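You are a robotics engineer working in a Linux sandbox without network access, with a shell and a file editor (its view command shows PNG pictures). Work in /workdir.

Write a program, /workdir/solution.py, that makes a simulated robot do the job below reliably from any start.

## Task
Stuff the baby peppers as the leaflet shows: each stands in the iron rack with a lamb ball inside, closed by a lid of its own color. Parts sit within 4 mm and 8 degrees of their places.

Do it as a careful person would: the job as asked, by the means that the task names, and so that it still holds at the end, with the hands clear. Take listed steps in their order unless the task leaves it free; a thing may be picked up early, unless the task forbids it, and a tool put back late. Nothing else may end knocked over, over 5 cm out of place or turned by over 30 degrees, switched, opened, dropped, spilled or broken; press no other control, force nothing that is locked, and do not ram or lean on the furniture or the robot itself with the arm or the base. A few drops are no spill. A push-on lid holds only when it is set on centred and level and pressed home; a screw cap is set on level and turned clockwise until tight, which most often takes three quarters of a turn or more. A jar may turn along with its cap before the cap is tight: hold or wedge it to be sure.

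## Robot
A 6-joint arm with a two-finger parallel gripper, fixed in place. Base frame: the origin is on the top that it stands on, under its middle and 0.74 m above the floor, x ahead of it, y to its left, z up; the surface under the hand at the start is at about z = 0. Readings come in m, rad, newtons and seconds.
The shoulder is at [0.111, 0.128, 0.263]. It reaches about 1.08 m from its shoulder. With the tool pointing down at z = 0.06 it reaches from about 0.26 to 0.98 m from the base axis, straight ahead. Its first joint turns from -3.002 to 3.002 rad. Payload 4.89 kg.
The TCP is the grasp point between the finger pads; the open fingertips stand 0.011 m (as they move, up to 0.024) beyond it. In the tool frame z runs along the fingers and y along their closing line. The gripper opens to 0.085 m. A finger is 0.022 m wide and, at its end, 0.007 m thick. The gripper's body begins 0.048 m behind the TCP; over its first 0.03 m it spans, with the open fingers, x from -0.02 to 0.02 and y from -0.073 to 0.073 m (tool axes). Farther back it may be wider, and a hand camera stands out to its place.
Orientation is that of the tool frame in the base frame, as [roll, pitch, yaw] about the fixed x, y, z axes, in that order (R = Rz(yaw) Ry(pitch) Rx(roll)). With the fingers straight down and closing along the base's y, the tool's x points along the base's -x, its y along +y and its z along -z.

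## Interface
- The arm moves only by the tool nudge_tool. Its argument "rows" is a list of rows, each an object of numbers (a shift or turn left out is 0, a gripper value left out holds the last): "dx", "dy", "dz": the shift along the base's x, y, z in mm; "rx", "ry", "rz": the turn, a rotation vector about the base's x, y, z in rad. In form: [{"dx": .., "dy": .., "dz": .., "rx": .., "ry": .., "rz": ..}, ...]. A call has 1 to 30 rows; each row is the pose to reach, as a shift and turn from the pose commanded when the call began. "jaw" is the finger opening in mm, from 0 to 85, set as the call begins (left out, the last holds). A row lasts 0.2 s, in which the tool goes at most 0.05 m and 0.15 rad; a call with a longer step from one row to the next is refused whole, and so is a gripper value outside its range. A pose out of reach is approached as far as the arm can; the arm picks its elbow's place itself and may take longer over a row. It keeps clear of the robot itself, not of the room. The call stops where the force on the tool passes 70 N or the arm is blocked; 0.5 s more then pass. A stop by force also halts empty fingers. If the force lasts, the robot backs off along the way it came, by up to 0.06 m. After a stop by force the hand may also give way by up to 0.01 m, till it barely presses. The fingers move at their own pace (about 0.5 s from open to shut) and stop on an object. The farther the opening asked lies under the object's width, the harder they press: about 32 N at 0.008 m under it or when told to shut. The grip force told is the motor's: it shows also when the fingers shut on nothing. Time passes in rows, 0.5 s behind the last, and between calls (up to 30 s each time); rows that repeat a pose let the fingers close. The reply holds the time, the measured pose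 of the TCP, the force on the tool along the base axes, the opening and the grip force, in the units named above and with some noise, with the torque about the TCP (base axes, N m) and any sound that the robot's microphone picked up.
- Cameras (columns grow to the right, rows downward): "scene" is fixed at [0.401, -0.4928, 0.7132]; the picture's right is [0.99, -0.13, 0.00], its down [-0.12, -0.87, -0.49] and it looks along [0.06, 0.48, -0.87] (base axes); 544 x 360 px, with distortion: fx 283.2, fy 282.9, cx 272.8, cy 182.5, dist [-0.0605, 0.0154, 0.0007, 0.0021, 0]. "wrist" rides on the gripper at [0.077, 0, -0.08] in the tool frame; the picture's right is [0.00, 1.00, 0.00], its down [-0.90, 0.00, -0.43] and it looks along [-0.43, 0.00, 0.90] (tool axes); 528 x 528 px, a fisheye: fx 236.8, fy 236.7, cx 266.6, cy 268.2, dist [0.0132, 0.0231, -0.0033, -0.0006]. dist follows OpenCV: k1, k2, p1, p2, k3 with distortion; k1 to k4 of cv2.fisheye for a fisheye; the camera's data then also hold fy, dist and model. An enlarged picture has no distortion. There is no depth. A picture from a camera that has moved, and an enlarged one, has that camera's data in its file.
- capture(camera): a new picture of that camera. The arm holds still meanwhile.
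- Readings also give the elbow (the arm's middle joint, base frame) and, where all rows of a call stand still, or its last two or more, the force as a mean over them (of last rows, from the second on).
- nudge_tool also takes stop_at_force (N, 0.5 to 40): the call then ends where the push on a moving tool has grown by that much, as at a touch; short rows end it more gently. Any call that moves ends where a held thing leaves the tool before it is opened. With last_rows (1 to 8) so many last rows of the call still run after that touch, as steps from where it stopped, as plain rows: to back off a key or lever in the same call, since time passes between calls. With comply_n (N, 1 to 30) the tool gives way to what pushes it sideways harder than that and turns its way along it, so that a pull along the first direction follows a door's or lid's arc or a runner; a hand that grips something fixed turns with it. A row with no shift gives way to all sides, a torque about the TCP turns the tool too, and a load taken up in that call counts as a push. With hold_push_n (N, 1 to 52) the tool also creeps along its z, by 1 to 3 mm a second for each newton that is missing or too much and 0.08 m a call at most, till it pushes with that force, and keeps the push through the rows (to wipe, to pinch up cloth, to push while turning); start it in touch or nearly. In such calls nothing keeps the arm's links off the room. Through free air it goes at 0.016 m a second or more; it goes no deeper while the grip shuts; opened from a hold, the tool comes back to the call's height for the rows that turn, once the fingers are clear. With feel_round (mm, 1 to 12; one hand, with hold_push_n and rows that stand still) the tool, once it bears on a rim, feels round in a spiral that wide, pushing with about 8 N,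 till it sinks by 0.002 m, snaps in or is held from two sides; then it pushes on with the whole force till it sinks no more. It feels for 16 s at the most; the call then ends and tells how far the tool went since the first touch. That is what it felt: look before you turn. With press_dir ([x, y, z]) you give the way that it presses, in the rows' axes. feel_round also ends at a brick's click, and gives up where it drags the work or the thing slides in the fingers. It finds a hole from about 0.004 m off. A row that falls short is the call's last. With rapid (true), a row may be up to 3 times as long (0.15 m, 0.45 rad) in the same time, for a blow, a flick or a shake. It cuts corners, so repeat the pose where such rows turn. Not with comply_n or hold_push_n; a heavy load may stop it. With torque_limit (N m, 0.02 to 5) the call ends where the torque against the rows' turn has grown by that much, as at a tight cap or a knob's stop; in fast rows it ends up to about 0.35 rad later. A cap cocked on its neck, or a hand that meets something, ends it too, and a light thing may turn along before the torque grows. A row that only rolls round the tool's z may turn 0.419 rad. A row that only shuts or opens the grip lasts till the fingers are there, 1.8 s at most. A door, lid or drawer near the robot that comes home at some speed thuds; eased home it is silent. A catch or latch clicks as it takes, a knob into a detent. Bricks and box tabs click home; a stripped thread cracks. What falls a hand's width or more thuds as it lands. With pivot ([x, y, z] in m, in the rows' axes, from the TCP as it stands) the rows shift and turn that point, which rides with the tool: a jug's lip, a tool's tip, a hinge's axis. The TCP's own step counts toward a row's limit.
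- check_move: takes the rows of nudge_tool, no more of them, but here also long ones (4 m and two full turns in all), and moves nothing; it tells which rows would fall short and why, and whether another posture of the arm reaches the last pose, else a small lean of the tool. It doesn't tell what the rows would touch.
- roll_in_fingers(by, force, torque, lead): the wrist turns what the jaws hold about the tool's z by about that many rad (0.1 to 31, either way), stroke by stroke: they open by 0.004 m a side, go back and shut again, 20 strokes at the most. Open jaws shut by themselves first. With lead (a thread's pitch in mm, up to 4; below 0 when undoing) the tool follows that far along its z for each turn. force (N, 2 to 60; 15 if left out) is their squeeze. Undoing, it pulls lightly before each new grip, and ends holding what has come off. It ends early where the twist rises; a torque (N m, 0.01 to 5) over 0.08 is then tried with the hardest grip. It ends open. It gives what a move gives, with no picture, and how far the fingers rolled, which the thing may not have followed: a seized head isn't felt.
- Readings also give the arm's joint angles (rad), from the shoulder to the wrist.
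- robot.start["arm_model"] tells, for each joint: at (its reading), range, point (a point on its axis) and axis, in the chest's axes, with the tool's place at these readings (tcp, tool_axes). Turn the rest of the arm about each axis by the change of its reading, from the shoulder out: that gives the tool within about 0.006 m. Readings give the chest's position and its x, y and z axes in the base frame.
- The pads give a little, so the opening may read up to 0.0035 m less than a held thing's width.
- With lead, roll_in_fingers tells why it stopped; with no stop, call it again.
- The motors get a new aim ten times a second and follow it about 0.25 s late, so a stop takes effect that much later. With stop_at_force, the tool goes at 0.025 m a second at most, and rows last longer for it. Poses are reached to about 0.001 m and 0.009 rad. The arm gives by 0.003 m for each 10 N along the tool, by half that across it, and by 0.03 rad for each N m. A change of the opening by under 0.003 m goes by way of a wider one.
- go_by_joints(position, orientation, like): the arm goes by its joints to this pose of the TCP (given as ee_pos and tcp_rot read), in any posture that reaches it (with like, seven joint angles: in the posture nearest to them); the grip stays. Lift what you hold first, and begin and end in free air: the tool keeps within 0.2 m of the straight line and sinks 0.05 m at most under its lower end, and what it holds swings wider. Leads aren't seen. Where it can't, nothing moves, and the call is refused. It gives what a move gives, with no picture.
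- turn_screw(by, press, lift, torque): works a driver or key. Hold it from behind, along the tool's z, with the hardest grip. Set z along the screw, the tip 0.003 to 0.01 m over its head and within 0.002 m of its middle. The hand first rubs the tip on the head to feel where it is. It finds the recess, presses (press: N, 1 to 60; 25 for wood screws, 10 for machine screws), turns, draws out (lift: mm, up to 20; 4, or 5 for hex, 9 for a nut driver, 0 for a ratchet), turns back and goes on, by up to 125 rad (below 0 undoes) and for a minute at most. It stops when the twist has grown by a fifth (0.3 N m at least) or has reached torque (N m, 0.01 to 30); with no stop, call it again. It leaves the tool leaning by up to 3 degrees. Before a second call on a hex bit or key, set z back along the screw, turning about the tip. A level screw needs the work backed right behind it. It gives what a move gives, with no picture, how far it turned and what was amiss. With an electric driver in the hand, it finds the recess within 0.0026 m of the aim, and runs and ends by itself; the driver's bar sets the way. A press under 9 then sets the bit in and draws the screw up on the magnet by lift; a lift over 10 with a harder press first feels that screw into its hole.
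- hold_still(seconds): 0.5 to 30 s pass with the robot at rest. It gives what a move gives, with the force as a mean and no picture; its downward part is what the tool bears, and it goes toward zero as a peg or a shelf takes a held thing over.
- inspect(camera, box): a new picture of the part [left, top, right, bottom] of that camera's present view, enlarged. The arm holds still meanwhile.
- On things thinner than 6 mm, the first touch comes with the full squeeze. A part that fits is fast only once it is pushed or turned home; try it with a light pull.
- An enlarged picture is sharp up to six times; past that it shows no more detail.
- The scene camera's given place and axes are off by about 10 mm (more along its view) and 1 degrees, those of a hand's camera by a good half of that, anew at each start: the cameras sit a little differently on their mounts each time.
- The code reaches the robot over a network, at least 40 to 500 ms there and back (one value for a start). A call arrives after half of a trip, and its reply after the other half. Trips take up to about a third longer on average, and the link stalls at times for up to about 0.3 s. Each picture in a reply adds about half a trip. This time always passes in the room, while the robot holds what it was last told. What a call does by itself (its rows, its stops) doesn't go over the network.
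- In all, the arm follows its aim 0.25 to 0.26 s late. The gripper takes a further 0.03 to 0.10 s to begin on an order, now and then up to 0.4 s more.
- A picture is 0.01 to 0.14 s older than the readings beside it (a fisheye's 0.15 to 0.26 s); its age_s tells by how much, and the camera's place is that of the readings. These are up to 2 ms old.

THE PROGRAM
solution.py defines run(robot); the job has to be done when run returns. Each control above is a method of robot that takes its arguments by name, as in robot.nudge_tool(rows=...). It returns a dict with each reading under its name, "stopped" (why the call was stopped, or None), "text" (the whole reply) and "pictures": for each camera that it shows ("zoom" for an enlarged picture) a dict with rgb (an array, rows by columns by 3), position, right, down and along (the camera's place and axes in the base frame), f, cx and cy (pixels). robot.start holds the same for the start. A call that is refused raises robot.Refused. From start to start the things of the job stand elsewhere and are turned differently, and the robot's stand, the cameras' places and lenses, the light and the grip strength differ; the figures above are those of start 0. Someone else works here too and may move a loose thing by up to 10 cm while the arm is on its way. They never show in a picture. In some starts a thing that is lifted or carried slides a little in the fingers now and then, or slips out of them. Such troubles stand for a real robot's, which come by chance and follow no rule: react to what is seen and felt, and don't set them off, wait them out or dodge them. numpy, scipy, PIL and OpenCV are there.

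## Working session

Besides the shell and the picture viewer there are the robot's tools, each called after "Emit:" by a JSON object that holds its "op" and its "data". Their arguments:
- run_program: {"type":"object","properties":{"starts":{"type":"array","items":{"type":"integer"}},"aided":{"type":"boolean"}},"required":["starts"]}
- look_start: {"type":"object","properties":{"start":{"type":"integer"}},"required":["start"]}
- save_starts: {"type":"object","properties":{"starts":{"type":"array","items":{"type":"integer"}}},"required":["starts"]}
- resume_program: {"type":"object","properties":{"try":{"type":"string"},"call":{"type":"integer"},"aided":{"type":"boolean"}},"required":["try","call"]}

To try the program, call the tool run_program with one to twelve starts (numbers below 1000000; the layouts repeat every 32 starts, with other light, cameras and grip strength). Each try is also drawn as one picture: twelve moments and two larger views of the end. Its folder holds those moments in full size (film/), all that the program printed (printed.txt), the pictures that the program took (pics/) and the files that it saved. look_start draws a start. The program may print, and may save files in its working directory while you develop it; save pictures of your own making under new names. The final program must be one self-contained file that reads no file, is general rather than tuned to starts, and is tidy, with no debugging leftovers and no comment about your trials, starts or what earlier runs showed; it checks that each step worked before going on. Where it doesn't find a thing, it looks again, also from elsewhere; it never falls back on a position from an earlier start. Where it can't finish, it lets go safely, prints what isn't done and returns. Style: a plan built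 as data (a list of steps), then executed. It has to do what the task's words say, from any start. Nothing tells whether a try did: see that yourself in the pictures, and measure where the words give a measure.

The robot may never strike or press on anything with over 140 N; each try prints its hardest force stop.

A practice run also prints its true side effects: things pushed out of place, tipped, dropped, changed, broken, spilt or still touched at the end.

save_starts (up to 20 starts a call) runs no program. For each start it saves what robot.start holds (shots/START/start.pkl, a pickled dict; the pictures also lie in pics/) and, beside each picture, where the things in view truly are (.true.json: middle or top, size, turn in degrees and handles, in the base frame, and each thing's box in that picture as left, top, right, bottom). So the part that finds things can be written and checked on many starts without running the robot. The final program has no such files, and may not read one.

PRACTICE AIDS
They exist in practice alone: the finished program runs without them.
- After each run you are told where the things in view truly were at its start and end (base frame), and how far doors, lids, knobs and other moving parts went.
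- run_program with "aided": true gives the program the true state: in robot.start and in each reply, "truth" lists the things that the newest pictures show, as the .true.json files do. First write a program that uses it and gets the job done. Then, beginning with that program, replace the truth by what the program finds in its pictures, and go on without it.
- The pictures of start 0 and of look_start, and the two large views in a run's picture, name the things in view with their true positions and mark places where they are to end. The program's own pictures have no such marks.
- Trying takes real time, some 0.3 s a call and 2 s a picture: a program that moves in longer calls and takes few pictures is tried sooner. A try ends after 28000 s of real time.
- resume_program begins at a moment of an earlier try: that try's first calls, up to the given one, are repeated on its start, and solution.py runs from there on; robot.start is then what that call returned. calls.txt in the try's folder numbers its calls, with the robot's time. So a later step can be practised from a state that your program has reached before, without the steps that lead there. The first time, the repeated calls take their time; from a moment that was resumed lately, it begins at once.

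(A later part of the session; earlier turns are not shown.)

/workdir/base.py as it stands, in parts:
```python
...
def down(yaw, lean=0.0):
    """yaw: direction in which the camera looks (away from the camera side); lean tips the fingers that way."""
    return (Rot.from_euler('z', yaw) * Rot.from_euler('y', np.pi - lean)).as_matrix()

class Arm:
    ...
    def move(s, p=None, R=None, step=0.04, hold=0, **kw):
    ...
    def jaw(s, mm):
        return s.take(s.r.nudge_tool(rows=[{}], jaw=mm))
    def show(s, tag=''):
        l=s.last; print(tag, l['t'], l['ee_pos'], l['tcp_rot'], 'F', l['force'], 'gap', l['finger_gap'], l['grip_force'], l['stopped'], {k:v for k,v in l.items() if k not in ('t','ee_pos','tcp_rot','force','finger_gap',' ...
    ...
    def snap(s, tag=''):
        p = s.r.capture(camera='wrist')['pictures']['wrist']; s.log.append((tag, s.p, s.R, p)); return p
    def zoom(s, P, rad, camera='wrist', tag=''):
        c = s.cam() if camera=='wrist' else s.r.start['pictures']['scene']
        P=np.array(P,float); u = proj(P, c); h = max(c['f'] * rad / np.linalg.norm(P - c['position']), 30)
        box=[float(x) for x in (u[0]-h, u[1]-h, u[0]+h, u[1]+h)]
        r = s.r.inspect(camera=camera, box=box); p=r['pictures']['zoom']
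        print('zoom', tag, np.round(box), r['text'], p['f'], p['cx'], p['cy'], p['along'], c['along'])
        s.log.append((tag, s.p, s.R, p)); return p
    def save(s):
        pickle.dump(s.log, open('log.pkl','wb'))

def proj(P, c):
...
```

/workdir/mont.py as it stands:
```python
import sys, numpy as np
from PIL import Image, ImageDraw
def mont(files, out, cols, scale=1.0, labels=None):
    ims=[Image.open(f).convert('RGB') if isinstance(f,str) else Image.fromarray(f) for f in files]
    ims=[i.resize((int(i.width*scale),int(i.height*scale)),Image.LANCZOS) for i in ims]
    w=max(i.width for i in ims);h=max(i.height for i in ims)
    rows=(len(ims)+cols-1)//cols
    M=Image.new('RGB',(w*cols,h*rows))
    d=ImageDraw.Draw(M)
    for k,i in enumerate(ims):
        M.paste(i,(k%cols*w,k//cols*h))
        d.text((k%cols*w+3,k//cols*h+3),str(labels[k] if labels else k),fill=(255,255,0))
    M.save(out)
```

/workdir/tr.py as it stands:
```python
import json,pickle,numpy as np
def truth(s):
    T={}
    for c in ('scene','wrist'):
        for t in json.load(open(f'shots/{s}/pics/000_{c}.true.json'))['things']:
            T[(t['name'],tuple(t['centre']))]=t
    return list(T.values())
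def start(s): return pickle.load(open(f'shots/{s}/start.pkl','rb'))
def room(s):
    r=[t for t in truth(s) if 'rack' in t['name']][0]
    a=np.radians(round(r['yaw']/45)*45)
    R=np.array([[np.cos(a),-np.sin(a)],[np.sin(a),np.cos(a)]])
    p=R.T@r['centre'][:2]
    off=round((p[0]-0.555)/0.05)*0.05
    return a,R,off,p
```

View /workdir/v/a.png

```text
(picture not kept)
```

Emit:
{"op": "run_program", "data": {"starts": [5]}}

```text
start 5: the program ran to its end; ended at 52 s after 44 calls; force stops 0; side effects: none; picture: runs/006_start5/film.png
truly, at the start (base frame, m): iron pepper rack middle [0.633, -0.293, 0.016], turned -45.0 degrees; red baby pepper middle [0.486, -0.176, 0.026], turned -79.0 degrees; lamb ball middle [0.682, -0.156, 0.02], turned 61.0 degrees; red pepper lid middle [0.933, -0.32, 0.02], turned -138.0 degrees; yellow baby pepper middle [0.635, 0.042, 0.026], turned -151.0 degrees; lamb ball middle [0.735, -0.192, 0.02], turned -175.0 degrees; yellow pepper lid middle [0.653, -0.54, 0.02], turned -177.0 degrees; green baby pepper middle [0.371, -0.25, 0.026], turned 56.0 degrees; lamb ball middle [0.78, -0.237, 0.02], turned -125.0 degrees; green pepper lid middle [0.783, -0.45, 0.02], turned -1.0 degrees; green baby pepper middle [0.534, -0.076, 0.026], turned -1.0 degrees; lamb ball middle [0.726, -0.11, 0.02], turned -75.0 degrees; green pepper lid middle [0.879, -0.399, 0.02], turned 149.0 degrees; yellow baby pepper middle [0.491, -0.399, 0.026], turned 158.0 degrees; lamb ball middle [0.771, -0.155, 0.02], turned -25.0 degrees; yellow pepper lid middle [0.862, -0.279, 0.02], turned -97.0 degrees
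truly, at the end (base frame, m): iron pepper rack middle [0.633, -0.293, 0.016], turned -45.0 degrees; red baby pepper middle [0.486, -0.176, 0.026], turned -79.0 degrees; lamb ball middle [0.682, -0.156, 0.02], turned 61.0 degrees; red pepper lid middle [0.933, -0.32, 0.02], turned -138.0 degrees; yellow baby pepper middle [0.635, 0.042, 0.026], turned -151.0 degrees; lamb ball middle [0.735, -0.192, 0.02], turned -175.0 degrees; yellow pepper lid middle [0.653, -0.54, 0.02], turned -177.0 degrees; green baby pepper middle [0.371, -0.25, 0.026], turned 56.0 degrees; lamb ball middle [0.78, -0.237, 0.02], turned -125.0 degrees; green pepper lid middle [0.783, -0.45, 0.02], turned -1.0 degrees; green baby pepper middle [0.534, -0.076, 0.026], turned -1.0 degrees; lamb ball middle [0.726, -0.11, 0.02], turned -75.0 degrees; green pepper lid middle [0.879, -0.399, 0.02], turned 149.0 degrees; yellow baby pepper middle [0.491, -0.399, 0.026], turned 158.0 degrees; lamb ball middle [0.771, -0.155, 0.02], turned -25.0 degrees; yellow pepper lid middle [0.862, -0.279, 0.02], turned -97.0 degrees
[3.141, 0.0, 3.142]
[0. 0. 0.] 1 0 15.6 [-0.8 -0.1  0.1] [3.141, 0.0, 3.142]
[0. 0. 0.] 1 0 16.5 [-0.8 -0.1  0.1] [3.141, 0.0, 3.142]
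[0. 0. 0.] 1 0 17.4 [-0.8 -0.1  0.1] [3.141, 0.0, 3.142]
[  0.   0. -50.] 10 0 20.1 [ 0.1 -0.7 -0.7] [3.141, 0.0, 3.142]
[0. 0. 0.] 1 0 21.1 [ 0.1 -0.7 -0.6] [3.141, 0.0, 3.142]
[0. 0. 0.] 1 0 22.0 [ 0.1 -0.7 -0.6] [3.141, 0.0, 3.142]
[0. 0. 0.] 1 0 23.0 [ 0.1 -0.7 -0.6] [3.141, 0.0, 3.142]
[ 200. -100.    0.] 10 0 25.7 [-0.  -1.3  1.3] [3.141, -0.002, 3.142]
[0. 0. 0.] 1 0 26.6 [-0.4 -1.2  1.2] [3.141, 0.0, 3.142]
[0. 0. 0.] 1 0 27.5 [-0.4 -1.2  1.2] [3.141, 0.0, 3.142]
[0. 0. 0.] 1 0 28.5 [-0.4 -1.2  1.1] [3.141, 0.0, 3.142]
[1. 0. 0.] 1 0 29.4 [-0.1 -1.1  1.1] [3.141, 0.0, 3.142]
[1. 0. 0.] 1 0 30.3 [-0.2 -1.4  1.1] [3.141, 0.0, 3.142]
[-1.  0.  0.] 1 0 31.2 [-0.5 -1.2  0.8] [3.141, 0.0, 3.142]
[-1.  0.  0.] 1 0 32.2 [-0.1 -1.   0.9] [3.141, 0.0, 3.142]
[0. 1. 0.] 1 0 33.2 [ 0.4 -0.7  0.8] [3.141, 0.0, 3.142]
[0. 1. 0.] 1 0 34.2 [ 0.5 -0.9 -0.4] [3.141, 0.0, 3.142]
[ 0. -1.  0.] 1 0 35.1 [-0.9 -0.7  0.7] [3.141, 0.0, 3.142]
[ 0. -1.  0.] 1 0 36.0 [-0.2 -0.5  0.6] [3.141, 0.0, 3.142]
[0. 0. 1.] 1 0 37.0 [-1.   0.   0.9] [3.141, 0.0, 3.142]
[0. 0. 1.] 1 0 37.9 [-0.7  0.   0.3] [3.141, 0.0, 3.142]
[ 0.  0. -1.] 1 0 38.8 [ 0.2 -0.4  0.3] [3.141, 0.0, 3.142]
[ 0.  0. -1.] 1 0 39.7 [ 0.1 -0.4 -0. ] [3.141, 0.0, 3.142]
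[  0.   0. -10.] 1 0 40.7 [ 0.5 -0.6  0.1] [3.141, 0.0, 3.142]
[  0.   0. -10.] 1 0 41.6 [-0.2  0.7  0.7] [3.141, 0.0, 3.142]
[  0.   0. -10.] 1 0 42.5 [-0.4  0.6 -1. ] [3.141, 0.0, 3.142]
[ 0.  0. 30.] 1 0 43.5 [-0.1 -1.3 -1.3] [3.141, 0.0, 3.142]
 44.6 [0.6728, -0.3398, 0.178] [3.141, 0.0, 3.142] F [-0.3, 0.5, 0.1] gap 0.06 0.1 None {'mean force': [-0.01, 0.07, 0.06]}
 45.7 [0.6728, -0.3398, 0.178] [3.141, 0.0, 3.142] F [-0.1, -1.0, -0.2] gap 0.0401 0.0 None {'mean force': [0.04, -0.01, 0.13]}
 46.8 [0.6728, -0.3398, 0.178] [3.141, 0.0, 3.142] F [0.2, -0.6, 0.5] gap 0.01 0.1 None {'mean force': [-0.02, 0.01, 0.14]}
 48.3 [0.6728, -0.3398, 0.178] [3.141, 0.0, 3.142] F [0.2, 0.4, -0.2] gap 0.009 0.1 None {'mean force': [-0.24, -0.15, 0.07]}
 49.2 [0.6728, -0.3399, 0.178] [3.141, 0.0, 3.142] F [0.1, 0.7, 0.3] gap 0.0 28.4 None {'mean force': [-0.15, -0.15, -0.13]}
 50.3 [0.6727, -0.3399, 0.1779] [3.141, 0.0, 3.142] F [-0.4, 0.0, 0.9] gap 0.0201 0.1 None {'mean force': [0.03, -0.07, -0.03]}
 51.7 [0.6727, -0.3399, 0.1779] [3.141, 0.0, 3.142] F [0.2, 0.0, -0.3] gap 0.0852 0.2 None {'mean force': [0.05, 0.09, -0.03]}
```

```bash
cd /workdir; head -32 runs/006_start5/printed.txt
```

```text
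[0. 0. 0.] 1 0 0.8 [ 0.  -0.1  0. ] [-3.141, 0.0, -3.141]
[ 300.    0. -150.] 10 0 3.6 [ 2.9 -0.7 -0.5] [-3.142, -0.003, 3.141]
[0. 0. 0.] 1 0 4.5 [ 2.7 -0.7 -0.6] [3.141, 0.0, 3.142]
[0. 0. 0.] 1 0 5.4 [ 2.7 -0.8 -0.5] [3.141, 0.0, 3.142]
[0. 0. 0.] 1 0 6.4 [ 2.7 -0.7 -0.6] [3.141, 0.0, 3.142]
[-100.  150.    0.] 10 0 9.1 [ 1.5 -1.8  0.1] [-3.14, 0.002, 3.142]
[0. 0. 0.] 1 0 10.0 [ 1.6 -2.  -0. ] [3.141, 0.0, 3.142]
[0. 0. 0.] 1 0 11.0 [ 1.6 -2.1 -0. ] [3.141, 0.0, 3.142]
[0. 0. 0.] 1 0 11.9 [ 1.6 -2.  -0. ] [3.141, 0.0, 3.142]
[ 0.  0. 50.] 10 0 14.6 [-0.7 -0.2  0.3] [3.141, 0.0, 3.142]
[0. 0. 0.] 1 0 15.6 [-0.8 -0.1  0.1] [3.141, 0.0, 3.142]
[0. 0. 0.] 1 0 16.5 [-0.8 -0.1  0.1] [3.141, 0.0, 3.142]
[0. 0. 0.] 1 0 17.4 [-0.8 -0.1  0.1] [3.141, 0.0, 3.142]
[  0.   0. -50.] 10 0 20.1 [ 0.1 -0.7 -0.7] [3.141, 0.0, 3.142]
[0. 0. 0.] 1 0 21.1 [ 0.1 -0.7 -0.6] [3.141, 0.0, 3.142]
[0. 0. 0.] 1 0 22.0 [ 0.1 -0.7 -0.6] [3.141, 0.0, 3.142]
[0. 0. 0.] 1 0 23.0 [ 0.1 -0.7 -0.6] [3.141, 0.0, 3.142]
[ 200. -100.    0.] 10 0 25.7 [-0.  -1.3  1.3] [3.141, -0.002, 3.142]
[0. 0. 0.] 1 0 26.6 [-0.4 -1.2  1.2] [3.141, 0.0, 3.142]
[0. 0. 0.] 1 0 27.5 [-0.4 -1.2  1.2] [3.141, 0.0, 3.142]
[0. 0. 0.] 1 0 28.5 [-0.4 -1.2  1.1] [3.141, 0.0, 3.142]
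[1. 0. 0.] 1 0 29.4 [-0.1 -1.1  1.1] [3.141, 0.0, 3.142]
[1. 0. 0.] 1 0 30.3 [-0.2 -1.4  1.1] [3.141, 0.0, 3.142]
[-1.  0.  0.] 1 0 31.2 [-0.5 -1.2  0.8] [3.141, 0.0, 3.142]
[-1.  0.  0.] 1 0 32.2 [-0.1 -1.   0.9] [3.141, 0.0, 3.142]
[0. 1. 0.] 1 0 33.2 [ 0.4 -0.7  0.8] [3.141, 0.0, 3.142]
[0. 1. 0.] 1 0 34.2 [ 0.5 -0.9 -0.4] [3.141, 0.0, 3.142]
[ 0. -1.  0.] 1 0 35.1 [-0.9 -0.7  0.7] [3.141, 0.0, 3.142]
[ 0. -1.  0.] 1 0 36.0 [-0.2 -0.5  0.6] [3.141, 0.0, 3.142]
[0. 0. 1.] 1 0 37.0 [-1.   0.   0.9] [3.141, 0.0, 3.142]
[0. 0. 1.] 1 0 37.9 [-0.7  0.   0.3] [3.141, 0.0, 3.142]
[ 0.  0. -1.] 1 0 38.8 [ 0.2 -0.4  0.3] [3.141, 0.0, 3.142]
```

```bash
cd /workdir; cat base.py > solution.py; cat >> solution.py <<'E'
def run(robot):
    a=Arm(robot)
    def fine(p,R=None):
        a.move(p,R,hold=1)
        for i in range(3):
            if np.linalg.norm(a.p-p)<0.0006: break
            a.move(p,R)
    def tru(name,P):
        r=robot.capture(camera='wrist'); a.log.append((name,a.p,a.R,r['pictures']['wrist']))
        T=sorted([t for t in r['truth'] if name in t['name']],key=lambda t:np.linalg.norm(np.array(t['centre'][:2])-P[:2]))
        print('   TRUE',T[0] if T else None)
    pep=np.array([0.491,-0.399,0.026]); lid=np.array([0.653,-0.54,0.02]); rack=np.array([0.633,-0.293,0.032]); ball=np.array([0.682,-0.156,0.02])
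    c=np.sqrt(.5); hole=rack[:2]+0.0375*np.array([-c,-c])
    y=np.radians(-22); 
    fine([*pep[:2],0.1],down(y)); a.jaw(70); fine([*pep[:2],0.0555]); a.jaw(40); a.show('pep'); tru('yellow baby',a.p)
    a.move([*pep[:2],0.14]); a.show(); a.zoom(a.p+[0,0,-0.02],0.045); tru('yellow baby',a.p)
    fine([*hole,0.12],down(np.radians(-45))); fine([*hole,0.075]); a.show()
    a.move([*hole,0.05],step=0.002,stop_at_force=4); a.show('down'); tru('yellow baby',a.p)
    a.jaw(60); a.move([*hole,0.12]); tru('yellow baby',a.p); a.zoom([*hole,0.04],0.045)
    fine([*ball[:2],0.12],down(0)); a.jaw(50); fine([*ball[:2],0.039]); a.jaw(26); a.show('ball'); 
    a.move([*ball[:2],0.14]); a.show(); a.zoom(a.p+[0,0,-0.02],0.045); tru('ball',a.p)
    fine([*hole,0.11]); a.move([*hole,0.07],step=0.002,stop_at_force=3); a.show('down'); tru('ball',a.p)
    a.move(a.p+[0,0,0.002]); a.jaw(42); a.show(); a.move([*hole,0.11]); tru('ball',a.p);tru('yellow baby',a.p); a.zoom([*hole,0.04],0.045)
    fine([*lid[:2],0.11],down(0)); a.jaw(30); fine([*lid[:2],0.044]); a.jaw(0); a.show('lid'); 
    a.move([*lid[:2],0.14]); a.show(); a.zoom(a.p+[0,0,-0.03],0.045); tru('yellow pepper lid',a.p)
    a.move([0.55,-0.45,0.3]); a.move(R=down(np.radians(200),1.3)@np.eye(3) if 0 else Rot.from_rotvec([-1.2,0,0]).as_matrix()@down(0)); a.show(); a.zoom(a.p+a.R[:,2]*0.03,0.04,'scene')
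    a.move(R=Rot.from_rotvec([-2.1,0,0]).as_matrix()@down(0)); a.show(); a.zoom(a.p+a.R[:,2]*0.03,0.04,'scene')
    a.move(R=down(0))
    fine([*hole,0.12],down(np.radians(-48))); a.move([*hole,0.08],step=0.002,stop_at_force=3); a.show('down'); tru('yellow pepper lid',a.p)
    a.move(a.p-[0,0,0.006],step=0.001,stop_at_force=10); a.show('down'); tru('yellow pepper lid',a.p)
    a.jaw(30); a.move([*hole,0.13]); tru('yellow pepper lid',a.p); tru('ball',a.p);tru('yellow baby',a.p); a.zoom([*hole,0.06],0.045)
    a.move([hole[0]-0.06,hole[1]+0.06,0.11]); a.zoom([*hole,0.06],0.045)
    a.save(); print('.'*2500)
E
```

```text
(no output)
```

Emit:
{"op": "run_program", "data": {"starts": [5], "aided": true}}

```text
start 5: the program ran to its end; ended at 92 s after 82 calls; force stops 0; side effects: none; picture: runs/007_start5/film.png
truly, at the start (base frame, m): iron pepper rack middle [0.633, -0.293, 0.016], turned -45.0 degrees; red baby pepper middle [0.486, -0.176, 0.026], turned -79.0 degrees; lamb ball middle [0.682, -0.156, 0.02], turned 61.0 degrees; red pepper lid middle [0.933, -0.32, 0.02], turned -138.0 degrees; yellow baby pepper middle [0.635, 0.042, 0.026], turned -151.0 degrees; lamb ball middle [0.735, -0.192, 0.02], turned -175.0 degrees; yellow pepper lid middle [0.653, -0.54, 0.02], turned -177.0 degrees; green baby pepper middle [0.371, -0.25, 0.026], turned 56.0 degrees; lamb ball middle [0.78, -0.237, 0.02], turned -125.0 degrees; green pepper lid middle [0.783, -0.45, 0.02], turned -1.0 degrees; green baby pepper middle [0.534, -0.076, 0.026], turned -1.0 degrees; lamb ball middle [0.726, -0.11, 0.02], turned -75.0 degrees; green pepper lid middle [0.879, -0.399, 0.02], turned 149.0 degrees; yellow baby pepper middle [0.491, -0.399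, 0.026], turned 158.0 degrees; lamb ball middle [0.771, -0.155, 0.02], turned -25.0 degrees; yellow pepper lid middle [0.862, -0.279, 0.02], turned -97.0 degrees
truly, at the end (base frame, m): iron pepper rack middle [0.633, -0.293, 0.016], turned -45.0 degrees; red baby pepper middle [0.486, -0.176, 0.026], turned -79.0 degrees; red pepper lid middle [0.933, -0.32, 0.02], turned -138.0 degrees; yellow baby pepper middle [0.635, 0.042, 0.026], turned -151.0 degrees; lamb ball middle [0.735, -0.192, 0.02], turned -175.0 degrees; yellow pepper lid middle [0.606, -0.319, 0.072], turned 135.0 degrees; green baby pepper middle [0.371, -0.25, 0.026], turned 56.0 degrees; lamb ball middle [0.78, -0.237, 0.02], turned -125.0 degrees; green pepper lid middle [0.783, -0.45, 0.02], turned -1.0 degrees; green baby pepper middle [0.534, -0.076, 0.026], turned -1.0 degrees; lamb ball middle [0.726, -0.11, 0.02], turned -75.0 degrees; green pepper lid middle [0.879, -0.399, 0.02], turned 149.0 degrees; yellow baby pepper middle [0.607, -0.321, 0.032], turned 135.0 degrees; lamb ball middle [0.771, -0.155, 0.02], turned -25.0 degrees; yellow pepper lid middle [0.862, -0.279, 0.02], turned -97.0 degrees; red baby pepper middle [0.405, -0.061, 0.026], turned -46.0 degrees
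................................................................................................................................................................................................................................................................................................................................................................................................................................................................................................................................................................................................................................................................................................................................................................................................................................................................................................................................................................................................................................................................................................................................................................................................................................................................................................................................................................................................................................................................................................................................................................................................................................................................................................................................................................................................................................................................................................................................................................................................................................................................................................................................................................................................................................................................................................................................................................................................................................................................................................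...................................................................................................
```

```bash
cd /workdir; grep -v '^zoom\|^\.\.\.' runs/007_start5/printed.txt; python3 -c "
from mont import *
import glob
f=sorted(glob.glob('runs/007_start5/pics/*zoom*.png'))
mont(f,'v/a.png',3,0.8)
"
```

```text
pep 11.2 [0.4913, -0.3989, 0.0561] [3.138, -0.002, 2.761] F [0.2, -0.7, -0.4] gap 0.0489 35.7 None {'mean force': [0.14, 0.12, 0.19]}
   TRUE {'name': 'yellow baby pepper', 'centre': [0.491, -0.399, 0.026], 'size': [0.052, 0.049, 0.052], 'yaw': 158.0, 'tilt': 0, 'foot_top_z': [0.0, 0.052]}
 12.9 [0.4882, -0.4004, 0.1385] [3.14, 0.002, 2.761] F [-0.8, 0.0, -0.2] gap 0.0489 35.7 None {}
   TRUE {'name': 'yellow baby pepper', 'centre': [0.489, -0.4, 0.109], 'size': [0.052, 0.049, 0.052], 'yaw': 158.0, 'tilt': 0, 'foot_top_z': [0.083, 0.135]}
 18.5 [0.6061, -0.3194, 0.0753] [3.14, -0.001, 2.358] F [-0.6, -0.8, -0.6] gap 0.0489 34.7 None {}
down 21.0 [0.6064, -0.3203, 0.0621] [-3.142, -0.001, 2.358] F [0.2, 0.7, 0.9] gap 0.0489 35.1 stopped in row 9: the force on the tool changed by as much as was asked; the commanded pose now lies on the row's line, as far along as the tool got {'stopped in row 9': "the force on the tool changed by as much as was asked; the commanded pose now lies on the row's line, as far along as the tool got"}
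   TRUE {'name': 'yellow baby pepper', 'centre': [0.606, -0.32, 0.032], 'size': [0.052, 0.049, 0.052], 'yaw': 135.0, 'tilt': 0, 'foot_top_z': [0.006, 0.058]}
   TRUE {'name': 'yellow baby pepper', 'centre': [0.606, -0.32, 0.032], 'size': [0.052, 0.049, 0.052], 'yaw': 135.0, 'tilt': 0, 'foot_top_z': [0.006, 0.058]}
ball 35.4 [0.6816, -0.1553, 0.0397] [-3.138, 0.002, -3.136] F [0.5, 0.2, 0.7] gap 0.0335 34.4 None {'mean force': [0.01, 0.35, 0.39]}
 36.7 [0.6817, -0.1563, 0.1378] [-3.138, 0.002, -3.136] F [-0.7, -0.2, -0.2] gap 0.0335 34.7 None {}
   TRUE {'name': 'lamb ball', 'centre': [0.682, -0.156, 0.118], 'size': [0.034, 0.032, 0.032], 'yaw': 61.0, 'tilt': 2, 'foot_top_z': [0.101, 0.135]}
down 46.4 [0.6058, -0.3207, 0.0815] [-3.138, 0.002, -3.136] F [0.1, 0.0, 0.9] gap 0.0335 34.7 stopped in row 17: the force on the tool changed by as much as was asked; the commanded pose now lies on the row's line, as far along as the tool got {'stopped in row 17': "the force on the tool changed by as much as was asked; the commanded pose now lies on the row's line, as far along as the tool got"}
   TRUE {'name': 'lamb ball', 'centre': [0.606, -0.321, 0.062], 'size': [0.034, 0.032, 0.032], 'yaw': 61.0, 'tilt': 2, 'foot_top_z': [0.045, 0.079]}
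 48.8 [0.6068, -0.3208, 0.0833] [-3.138, 0.002, -3.136] F [0.2, -0.3, 0.2] gap 0.0414 0.1 None {'mean force': [0.12, -0.06, -0.34]}
   TRUE {'name': 'lamb ball', 'centre': [0.607, -0.323, 0.028], 'size': [0.034, 0.032, 0.032], 'yaw': 64.0, 'tilt': 0, 'foot_top_z': [0.012, 0.044]}
   TRUE {'name': 'yellow baby pepper', 'centre': [0.607, -0.321, 0.032], 'size': [0.052, 0.049, 0.052], 'yaw': 135.0, 'tilt': 0, 'foot_top_z': [0.006, 0.058]}
lid 62.0 [0.653, -0.5393, 0.0442] [-3.14, 0.007, 3.141] F [0.6, 0.4, 0.8] gap 0.0098 35.7 None {'mean force': [0.04, 0.06, 0.55]}
 63.3 [0.6531, -0.5421, 0.1395] [-3.14, 0.005, 3.142] F [-0.2, 0.0, -0.2] gap 0.0098 35.8 None {}
   TRUE {'name': 'yellow pepper lid', 'centre': [0.653, -0.541, 0.115], 'size': [0.049, 0.049, 0.039], 'yaw': -177.0, 'tilt': 0, 'foot_top_z': [0.095, 0.134]}
 68.6 [0.5499, -0.4489, 0.3017] [-1.941, 0.002, -3.141] F [0.3, 0.0, -0.4] gap 0.0098 35.8 None {}
 71.1 [0.5497, -0.4491, 0.3016] [-1.177, 0.0, 3.14] F [-0.1, -0.2, -0.2] gap 0.0098 36.2 None {'out of reach, approached as far as the arm can': 'row 7 (row 7: joint 4 at its end (1 is at the shoulder); short by 0.001 m and 0.122 rad)'}
down 83.7 [0.6059, -0.3198, 0.0963] [-3.142, 0.007, 2.302] F [0.5, -0.3, 0.0] gap 0.0098 35.5 stopped in row 14: the force on the tool changed by as much as was asked; the commanded pose now lies on the row's line, as far along as the tool got {'stopped in row 14': "the force on the tool changed by as much as was asked; the commanded pose now lies on the row's line, as far along as the tool got"}
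   TRUE {'name': 'yellow pepper lid', 'centre': [0.606, -0.32, 0.072], 'size': [0.049, 0.049, 0.039], 'yaw': 135.0, 'tilt': 0, 'foot_top_z': [0.052, 0.091]}
down 86.2 [0.6061, -0.3195, 0.0963] [-3.14, 0.007, 2.302] F [-0.7, 0.4, 0.6] gap 0.0098 36.0 stopped in row 7: the force on the tool changed by as much as was asked; the commanded pose now lies on the row's line, as far along as the tool got {'stopped in row 7': "the force on the tool changed by as much as was asked; the commanded pose now lies on the row's line, as far along as the tool got"}
   TRUE {'name': 'yellow pepper lid', 'centre': [0.606, -0.319, 0.072], 'size': [0.049, 0.049, 0.039], 'yaw': 135.0, 'tilt': 0, 'foot_top_z': [0.052, 0.091]}
   TRUE {'name': 'yellow pepper lid', 'centre': [0.606, -0.319, 0.072], 'size': [0.049, 0.049, 0.039], 'yaw': 135.0, 'tilt': 0, 'foot_top_z': [0.052, 0.091]}
   TRUE {'name': 'lamb ball', 'centre': [0.607, -0.323, 0.028], 'size': [0.034, 0.032, 0.032], 'yaw': 63.0, 'tilt': 0, 'foot_top_z': [0.012, 0.044]}
   TRUE {'name': 'yellow baby pepper', 'centre': [0.607, -0.321, 0.032], 'size': [0.052, 0.049, 0.052], 'yaw': 135.0, 'tilt': 0, 'foot_top_z': [0.006, 0.058]}
```

View /workdir/v/a.png

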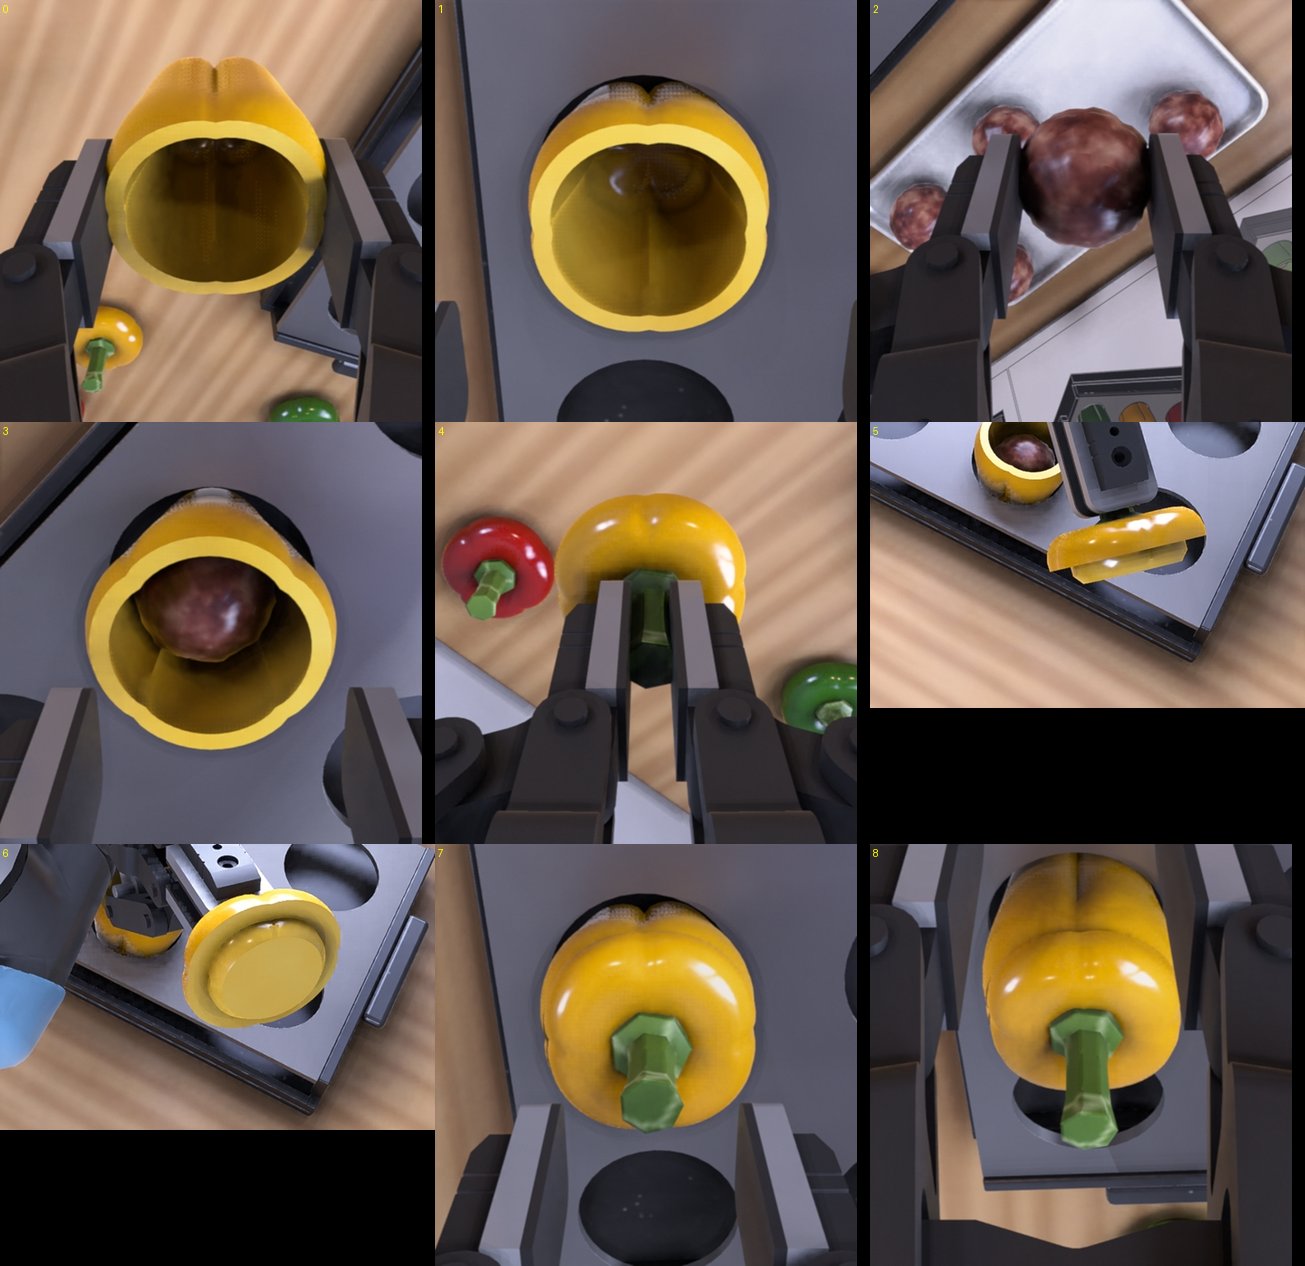

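```bash
cd /workdir; cat base.py > solution.py; cat >> solution.py <<'E'
def run(robot):
    a=Arm(robot)
    sc=robot.start['pictures']['scene']
    # hand side-on to the scene camera
    P=np.array([0.45,-0.15,0.18])
    a.move([0.45,-0.2,0.3])
    for yaw,j in ((0,85),(np.pi/2,85),(np.pi/2,10),(np.pi/2,48)):
        a.jaw(j); a.move(P,down(yaw),hold=1); a.zoom(P+[0,0,0.07],0.12,'scene')
    for b in (-0.6,0.3):
        a.move([0.06+0.5*np.cos(b),0.5*np.sin(b),0.25],down(b),hold=1)
        for rho,lean in ((0.3,0),(0.27,0),(0.25,0),(0.22,0),(0.22,-15),(0.19,-15),(0.19,-30),(0.16,-15),(0.16,-30),(0.16,-45),(0.13,-45),(0.92,0),(0.94,0),(0.98,15),(1.0,20),(1.03,30),(1.03,40),(1.06,45)):
          for z in (0.055,0.15):
            p=np.array([0.06+rho*np.cos(b),rho*np.sin(b),z]); R=down(b,np.radians(lean))
            d=(p-a.p)*1000; w=Rot.from_matrix(R@a.R.T).as_rotvec()
            r=robot.check_move(rows=[dict(zip(('dx','dy','dz','rx','ry','rz'),map(float,np.r_[d,w])))])
            print(b,rho,lean,z,r['text'][:230])
    a.move([0.4,-0.2,0.25],down(-0.5),hold=1); a.snap()
    a.move([0.4,0.1,0.25],down(0.2),hold=1); a.snap()
    a.save(); print('\n'*2500)
E
```

```text
(no output)
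```

Emit:
{"op": "run_program", "data": {"starts": [10]}}

```text
start 10: the program ran to its end; ended at 38 s after 91 calls; force stops 0; side effects: none; picture: runs/008_start10/film.png
truly, at the start (base frame, m): iron pepper rack middle [0.548, -0.239, 0.016], turned -41.0 degrees; red baby pepper middle [0.447, -0.078, 0.026], turned 139.0 degrees; lamb ball middle [0.638, -0.046, 0.02], turned -156.0 degrees; red pepper lid middle [0.908, -0.283, 0.02], turned 46.0 degrees; yellow baby pepper middle [0.54, 0.092, 0.026], turned 178.0 degrees; lamb ball middle [0.667, -0.127, 0.02], turned -177.0 degrees; yellow pepper lid middle [0.642, -0.413, 0.02], turned -162.0 degrees; green baby pepper middle [0.197, -0.093, 0.026], turned -161.0 degrees; lamb ball middle [0.711, -0.174, 0.02], turned -127.0 degrees; green pepper lid middle [0.796, -0.414, 0.02], turned -135.0 degrees; green baby pepper middle [0.524, -0.014, 0.026], turned -111.0 degrees; lamb ball middle [0.603, 0.048, 0.016], turned 63.0 degrees; green pepper lid middle [0.729, -0.357, 0.02], turned -78.0 degrees; yellow baby pepper middle [0.364, -0.152, 0.026], turned -66.0 degrees; lamb ball middle [0.705, -0.092, 0.02], turned -27.0 degrees; yellow pepper lid middle [0.822, -0.206, 0.02], turned -20.0 degrees
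truly, at the end (base frame, m): iron pepper rack middle [0.548, -0.239, 0.016], turned -41.0 degrees; red baby pepper middle [0.447, -0.078, 0.026], turned 139.0 degrees; lamb ball middle [0.638, -0.046, 0.02], turned -156.0 degrees; red pepper lid middle [0.908, -0.283, 0.02], turned 46.0 degrees; yellow baby pepper middle [0.54, 0.092, 0.026], turned 178.0 degrees; lamb ball middle [0.667, -0.127, 0.02], turned -177.0 degrees; yellow pepper lid middle [0.642, -0.413, 0.02], turned -162.0 degrees; green baby pepper middle [0.197, -0.093, 0.026], turned -161.0 degrees; lamb ball middle [0.711, -0.174, 0.02], turned -127.0 degrees; green pepper lid middle [0.796, -0.414, 0.02], turned -135.0 degrees; green baby pepper middle [0.524, -0.014, 0.026], turned -111.0 degrees; lamb ball middle [0.603, 0.048, 0.016], turned 63.0 degrees; green pepper lid middle [0.729, -0.357, 0.02], turned -78.0 degrees; yellow baby pepper middle [0.364, -0.152, 0.026], turned -66.0 degrees; lamb ball middle [0.705, -0.092, 0.02], turned -27.0 degrees; yellow pepper lid middle [0.822, -0.206, 0.02], turned -20.0 degrees
```

```bash
cd /workdir; grep -v '^zoom\|^$' runs/008_start10/printed.txt | grep '^-0.6' | sed 's/would fall short: row 1 (row 1://; s/(1 is at the shoulder)//'; cat > t3.py <<'E'
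from base import *
from tr import *
L=pickle.load(open('runs/008_start10/log.pkl','rb'))
out=[]
for k,(tag,p,R,c) in enumerate(L[:4]):
    ax=R[:,0] if k==0 else R[:,1]
    U,V=np.meshgrid(np.arange(-.12,.12,.0006),np.arange(-.2,.04,.0006))
    uv=proj(p+U[...,None]*ax+V[...,None]*R[:,2],c).astype(np.float32)
    im=cv2.remap(c['rgb'],uv[...,0],uv[...,1],cv2.INTER_LINEAR); im=(255*(im/255)**0.6).astype(np.uint8)
    for g in np.arange(0,400,100/3): im[int(g),::3]=(255,255,0); im[::3,int(g)]=(255,255,0)
    out.append(im[:400,:400])
o2=[]
for s in (0,10,5,12):
    c=start(s)['pictures']['scene']
    U,V=np.meshgrid(np.arange(-.4,.4,.002),np.arange(.4,-.4,-.002))
    uv=proj(np.dstack([U,V,0*U+0.1]),c).astype(np.float32)
    im=cv2.remap(c['rgb'],uv[...,0],uv[...,1],cv2.INTER_LINEAR); im=(255*(im/255)**0.6).astype(np.uint8)
    for g in range(0,400,50): im[g,::3]=(255,255,0); im[::3,g]=(255,255,0)
    o2.append(im[:400,:400])
cv2.imwrite('v/a.png',np.vstack([np.hstack(out),np.hstack(o2)])[...,::-1])
E
python3 t3.py
```

```text
-0.6 0.3 0 0.055 every row is in reach
-0.6 0.3 0 0.15 every row is in reach
-0.6 0.27 0 0.055  the arm would meet the robot's body; short by 0.008 m and 0.0 rad; no clear posture reaches the last pose from here; it does with the tool turned by [-0.052, 0.262, 0.0] rad about the base axes)
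-0.6 0.27 0 0.15 every row is in reach
-0.6 0.25 0 0.055  the arm would meet the robot's body; short by 0.029 m and 0.0 rad; another posture of the arm reaches the last pose)
-0.6 0.25 0 0.15 every row is in reach
-0.6 0.22 0 0.055  the arm would meet the robot's body; short by 0.058 m and 0.0 rad; another posture of the arm reaches the last pose)
-0.6 0.22 0 0.15  the arm would meet the robot's body; short by 0.006 m and 0.0 rad; no clear posture reaches the last pose from here; it does with the tool turned by [-0.052, 0.262, 0.0] rad about the base axes)
-0.6 0.22 -15 0.055 every row is in reach
-0.6 0.22 -15 0.15 every row is in reach
-0.6 0.19 -15 0.055  the arm would meet the robot's body; short by 0.029 m and 0.017 rad; no clear posture reaches the last pose from here; it does with the tool turned by [-0.035, 0.262, 0.052] rad about the base axes)
-0.6 0.19 -15 0.15 every row is in reach
-0.6 0.19 -30 0.055 every row is in reach
-0.6 0.19 -30 0.15 every row is in reach
-0.6 0.16 -15 0.055  the arm would meet the robot's body; short by 0.061 m and 0.035 rad; another posture of the arm reaches the last pose)
-0.6 0.16 -15 0.15 every row is in reach
-0.6 0.16 -30 0.055 every row is in reach
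-0.6 0.16 -30 0.15 every row is in reach
-0.6 0.16 -45 0.055 every row is in reach
-0.6 0.16 -45 0.15 every row is in reach
-0.6 0.13 -45 0.055  the arm would meet the robot's body; short by 0.013 m and 0.017 rad; no clear posture reaches the last pose from here)
-0.6 0.13 -45 0.15 every row is in reach
-0.6 0.92 0 0.055 every row is in reach
-0.6 0.92 0 0.15 every row is in reach
-0.6 0.94 0 0.055  joint 3 at its end ; short by 0.014 m and 0.0 rad; no clear posture reaches the last pose from here; it does with the tool turned by [0.087, -0.524, 0.0] rad about the base axe
-0.6 0.94 0 0.15  joint 3 at its end ; short by 0.024 m and 0.0 rad; no clear posture reaches the last pose from here; it does with the tool turned by [0.087, -0.524, 0.0] rad about the base axe
-0.6 0.98 15 0.055 every row is in reach
-0.6 0.98 15 0.15 every row is in reach
-0.6 1.0 20 0.055 every row is in reach
-0.6 1.0 20 0.15 every row is in reach
-0.6 1.03 30 0.055 every row is in reach
-0.6 1.03 30 0.15 every row is in reach
-0.6 1.03 40 0.055 every row is in reach
-0.6 1.03 40 0.15 every row is in reach
-0.6 1.06 45 0.055 every row is in reach
-0.6 1.06 45 0.15 every row is in reach
```

View /workdir/v/a.png

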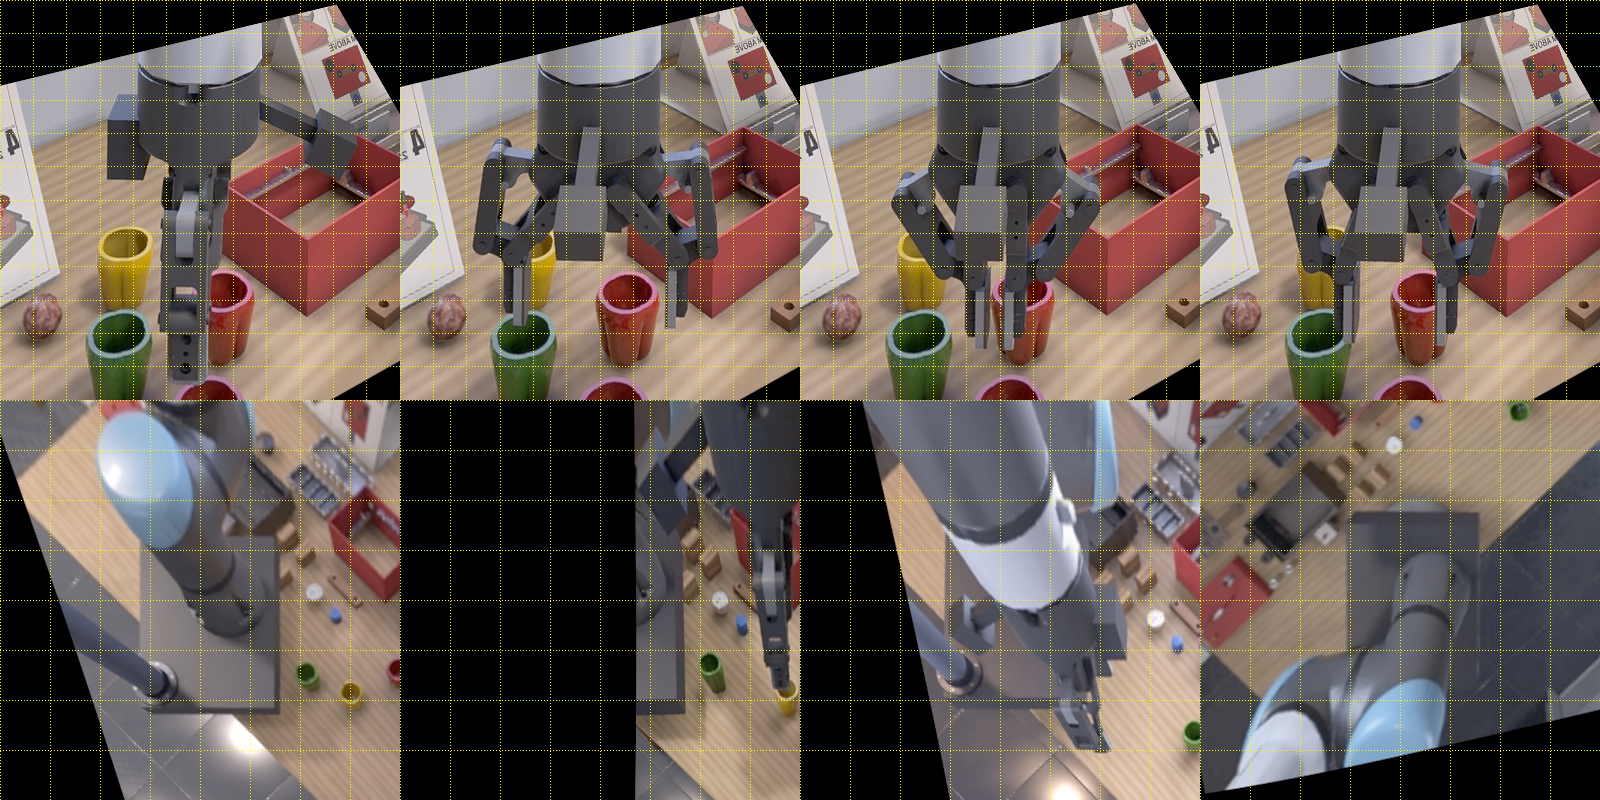

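```bash
cd /workdir; cat base.py > solution.py; cat >> solution.py <<'E'
def run(robot):
    a=Arm(robot)
    rk=[t for t in robot.start['truth'] if 'rack' in t['name']][0]
    C=np.array(rk['centre'][:2]); b=np.arctan2(C[1],C[0]); u=lambda t:np.array([np.cos(t),np.sin(t)])
    a.move([*(a.p[:2]*0.45/np.linalg.norm(a.p[:2])),0.34])
    b0=np.arctan2(a.p[1],a.p[0])
    for k in (.5,1): a.move([*(0.45*u(b0+(b-b0)*k)),0.34],down(b*k),hold=1)
    a.snap('first')
    def view(off,z,yaw,lean,tag):
        R=down(b+yaw,np.radians(lean)); cam=R@np.array([0.077,0,-0.08])
        E=np.r_[C+off[0]*u(b)+off[1]*u(b+np.pi/2),z]
        a.move(E-cam,R,hold=2); a.snap(tag)
    view((-0.2,0.08),0.36,0,-15,'survey')
    view((-0.1,-0.12),0.36,-1.2,-15,'survey')
    view((0.08,-0.05),0.36,0,-15,'survey')
    view((0,0.08),0.36,1.2,-15,'survey')
    for yaw,lean,z,back in ((1.6,0,0.2,0.04),(0.5,-25,0.2,-0.02),(-0.5,0,0.18,0.04),(-1.6,-20,0.22,0)):
        view(-back*u(yaw),z,yaw,lean,'calib')
        if abs(yaw)>1: a.zoom([*C,0.032],0.11,tag='calibzoom')
    ra=np.radians(round(rk['yaw']/45)*45)
    a.move([*(C-0.0*u(ra+np.pi/2)),0.2],down(ra+np.pi/2,0.6),hold=1); a.zoom([*(C+0.33*u(ra+np.pi/2)+0.08*u(ra)),0.1],0.18,tag='leaflet')
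    a.log.append(('truth',robot.start['truth'],robot.start['ee_pos'],None))
    a.save(); print('\n'*2500)
E
```

```text
(no output)
```

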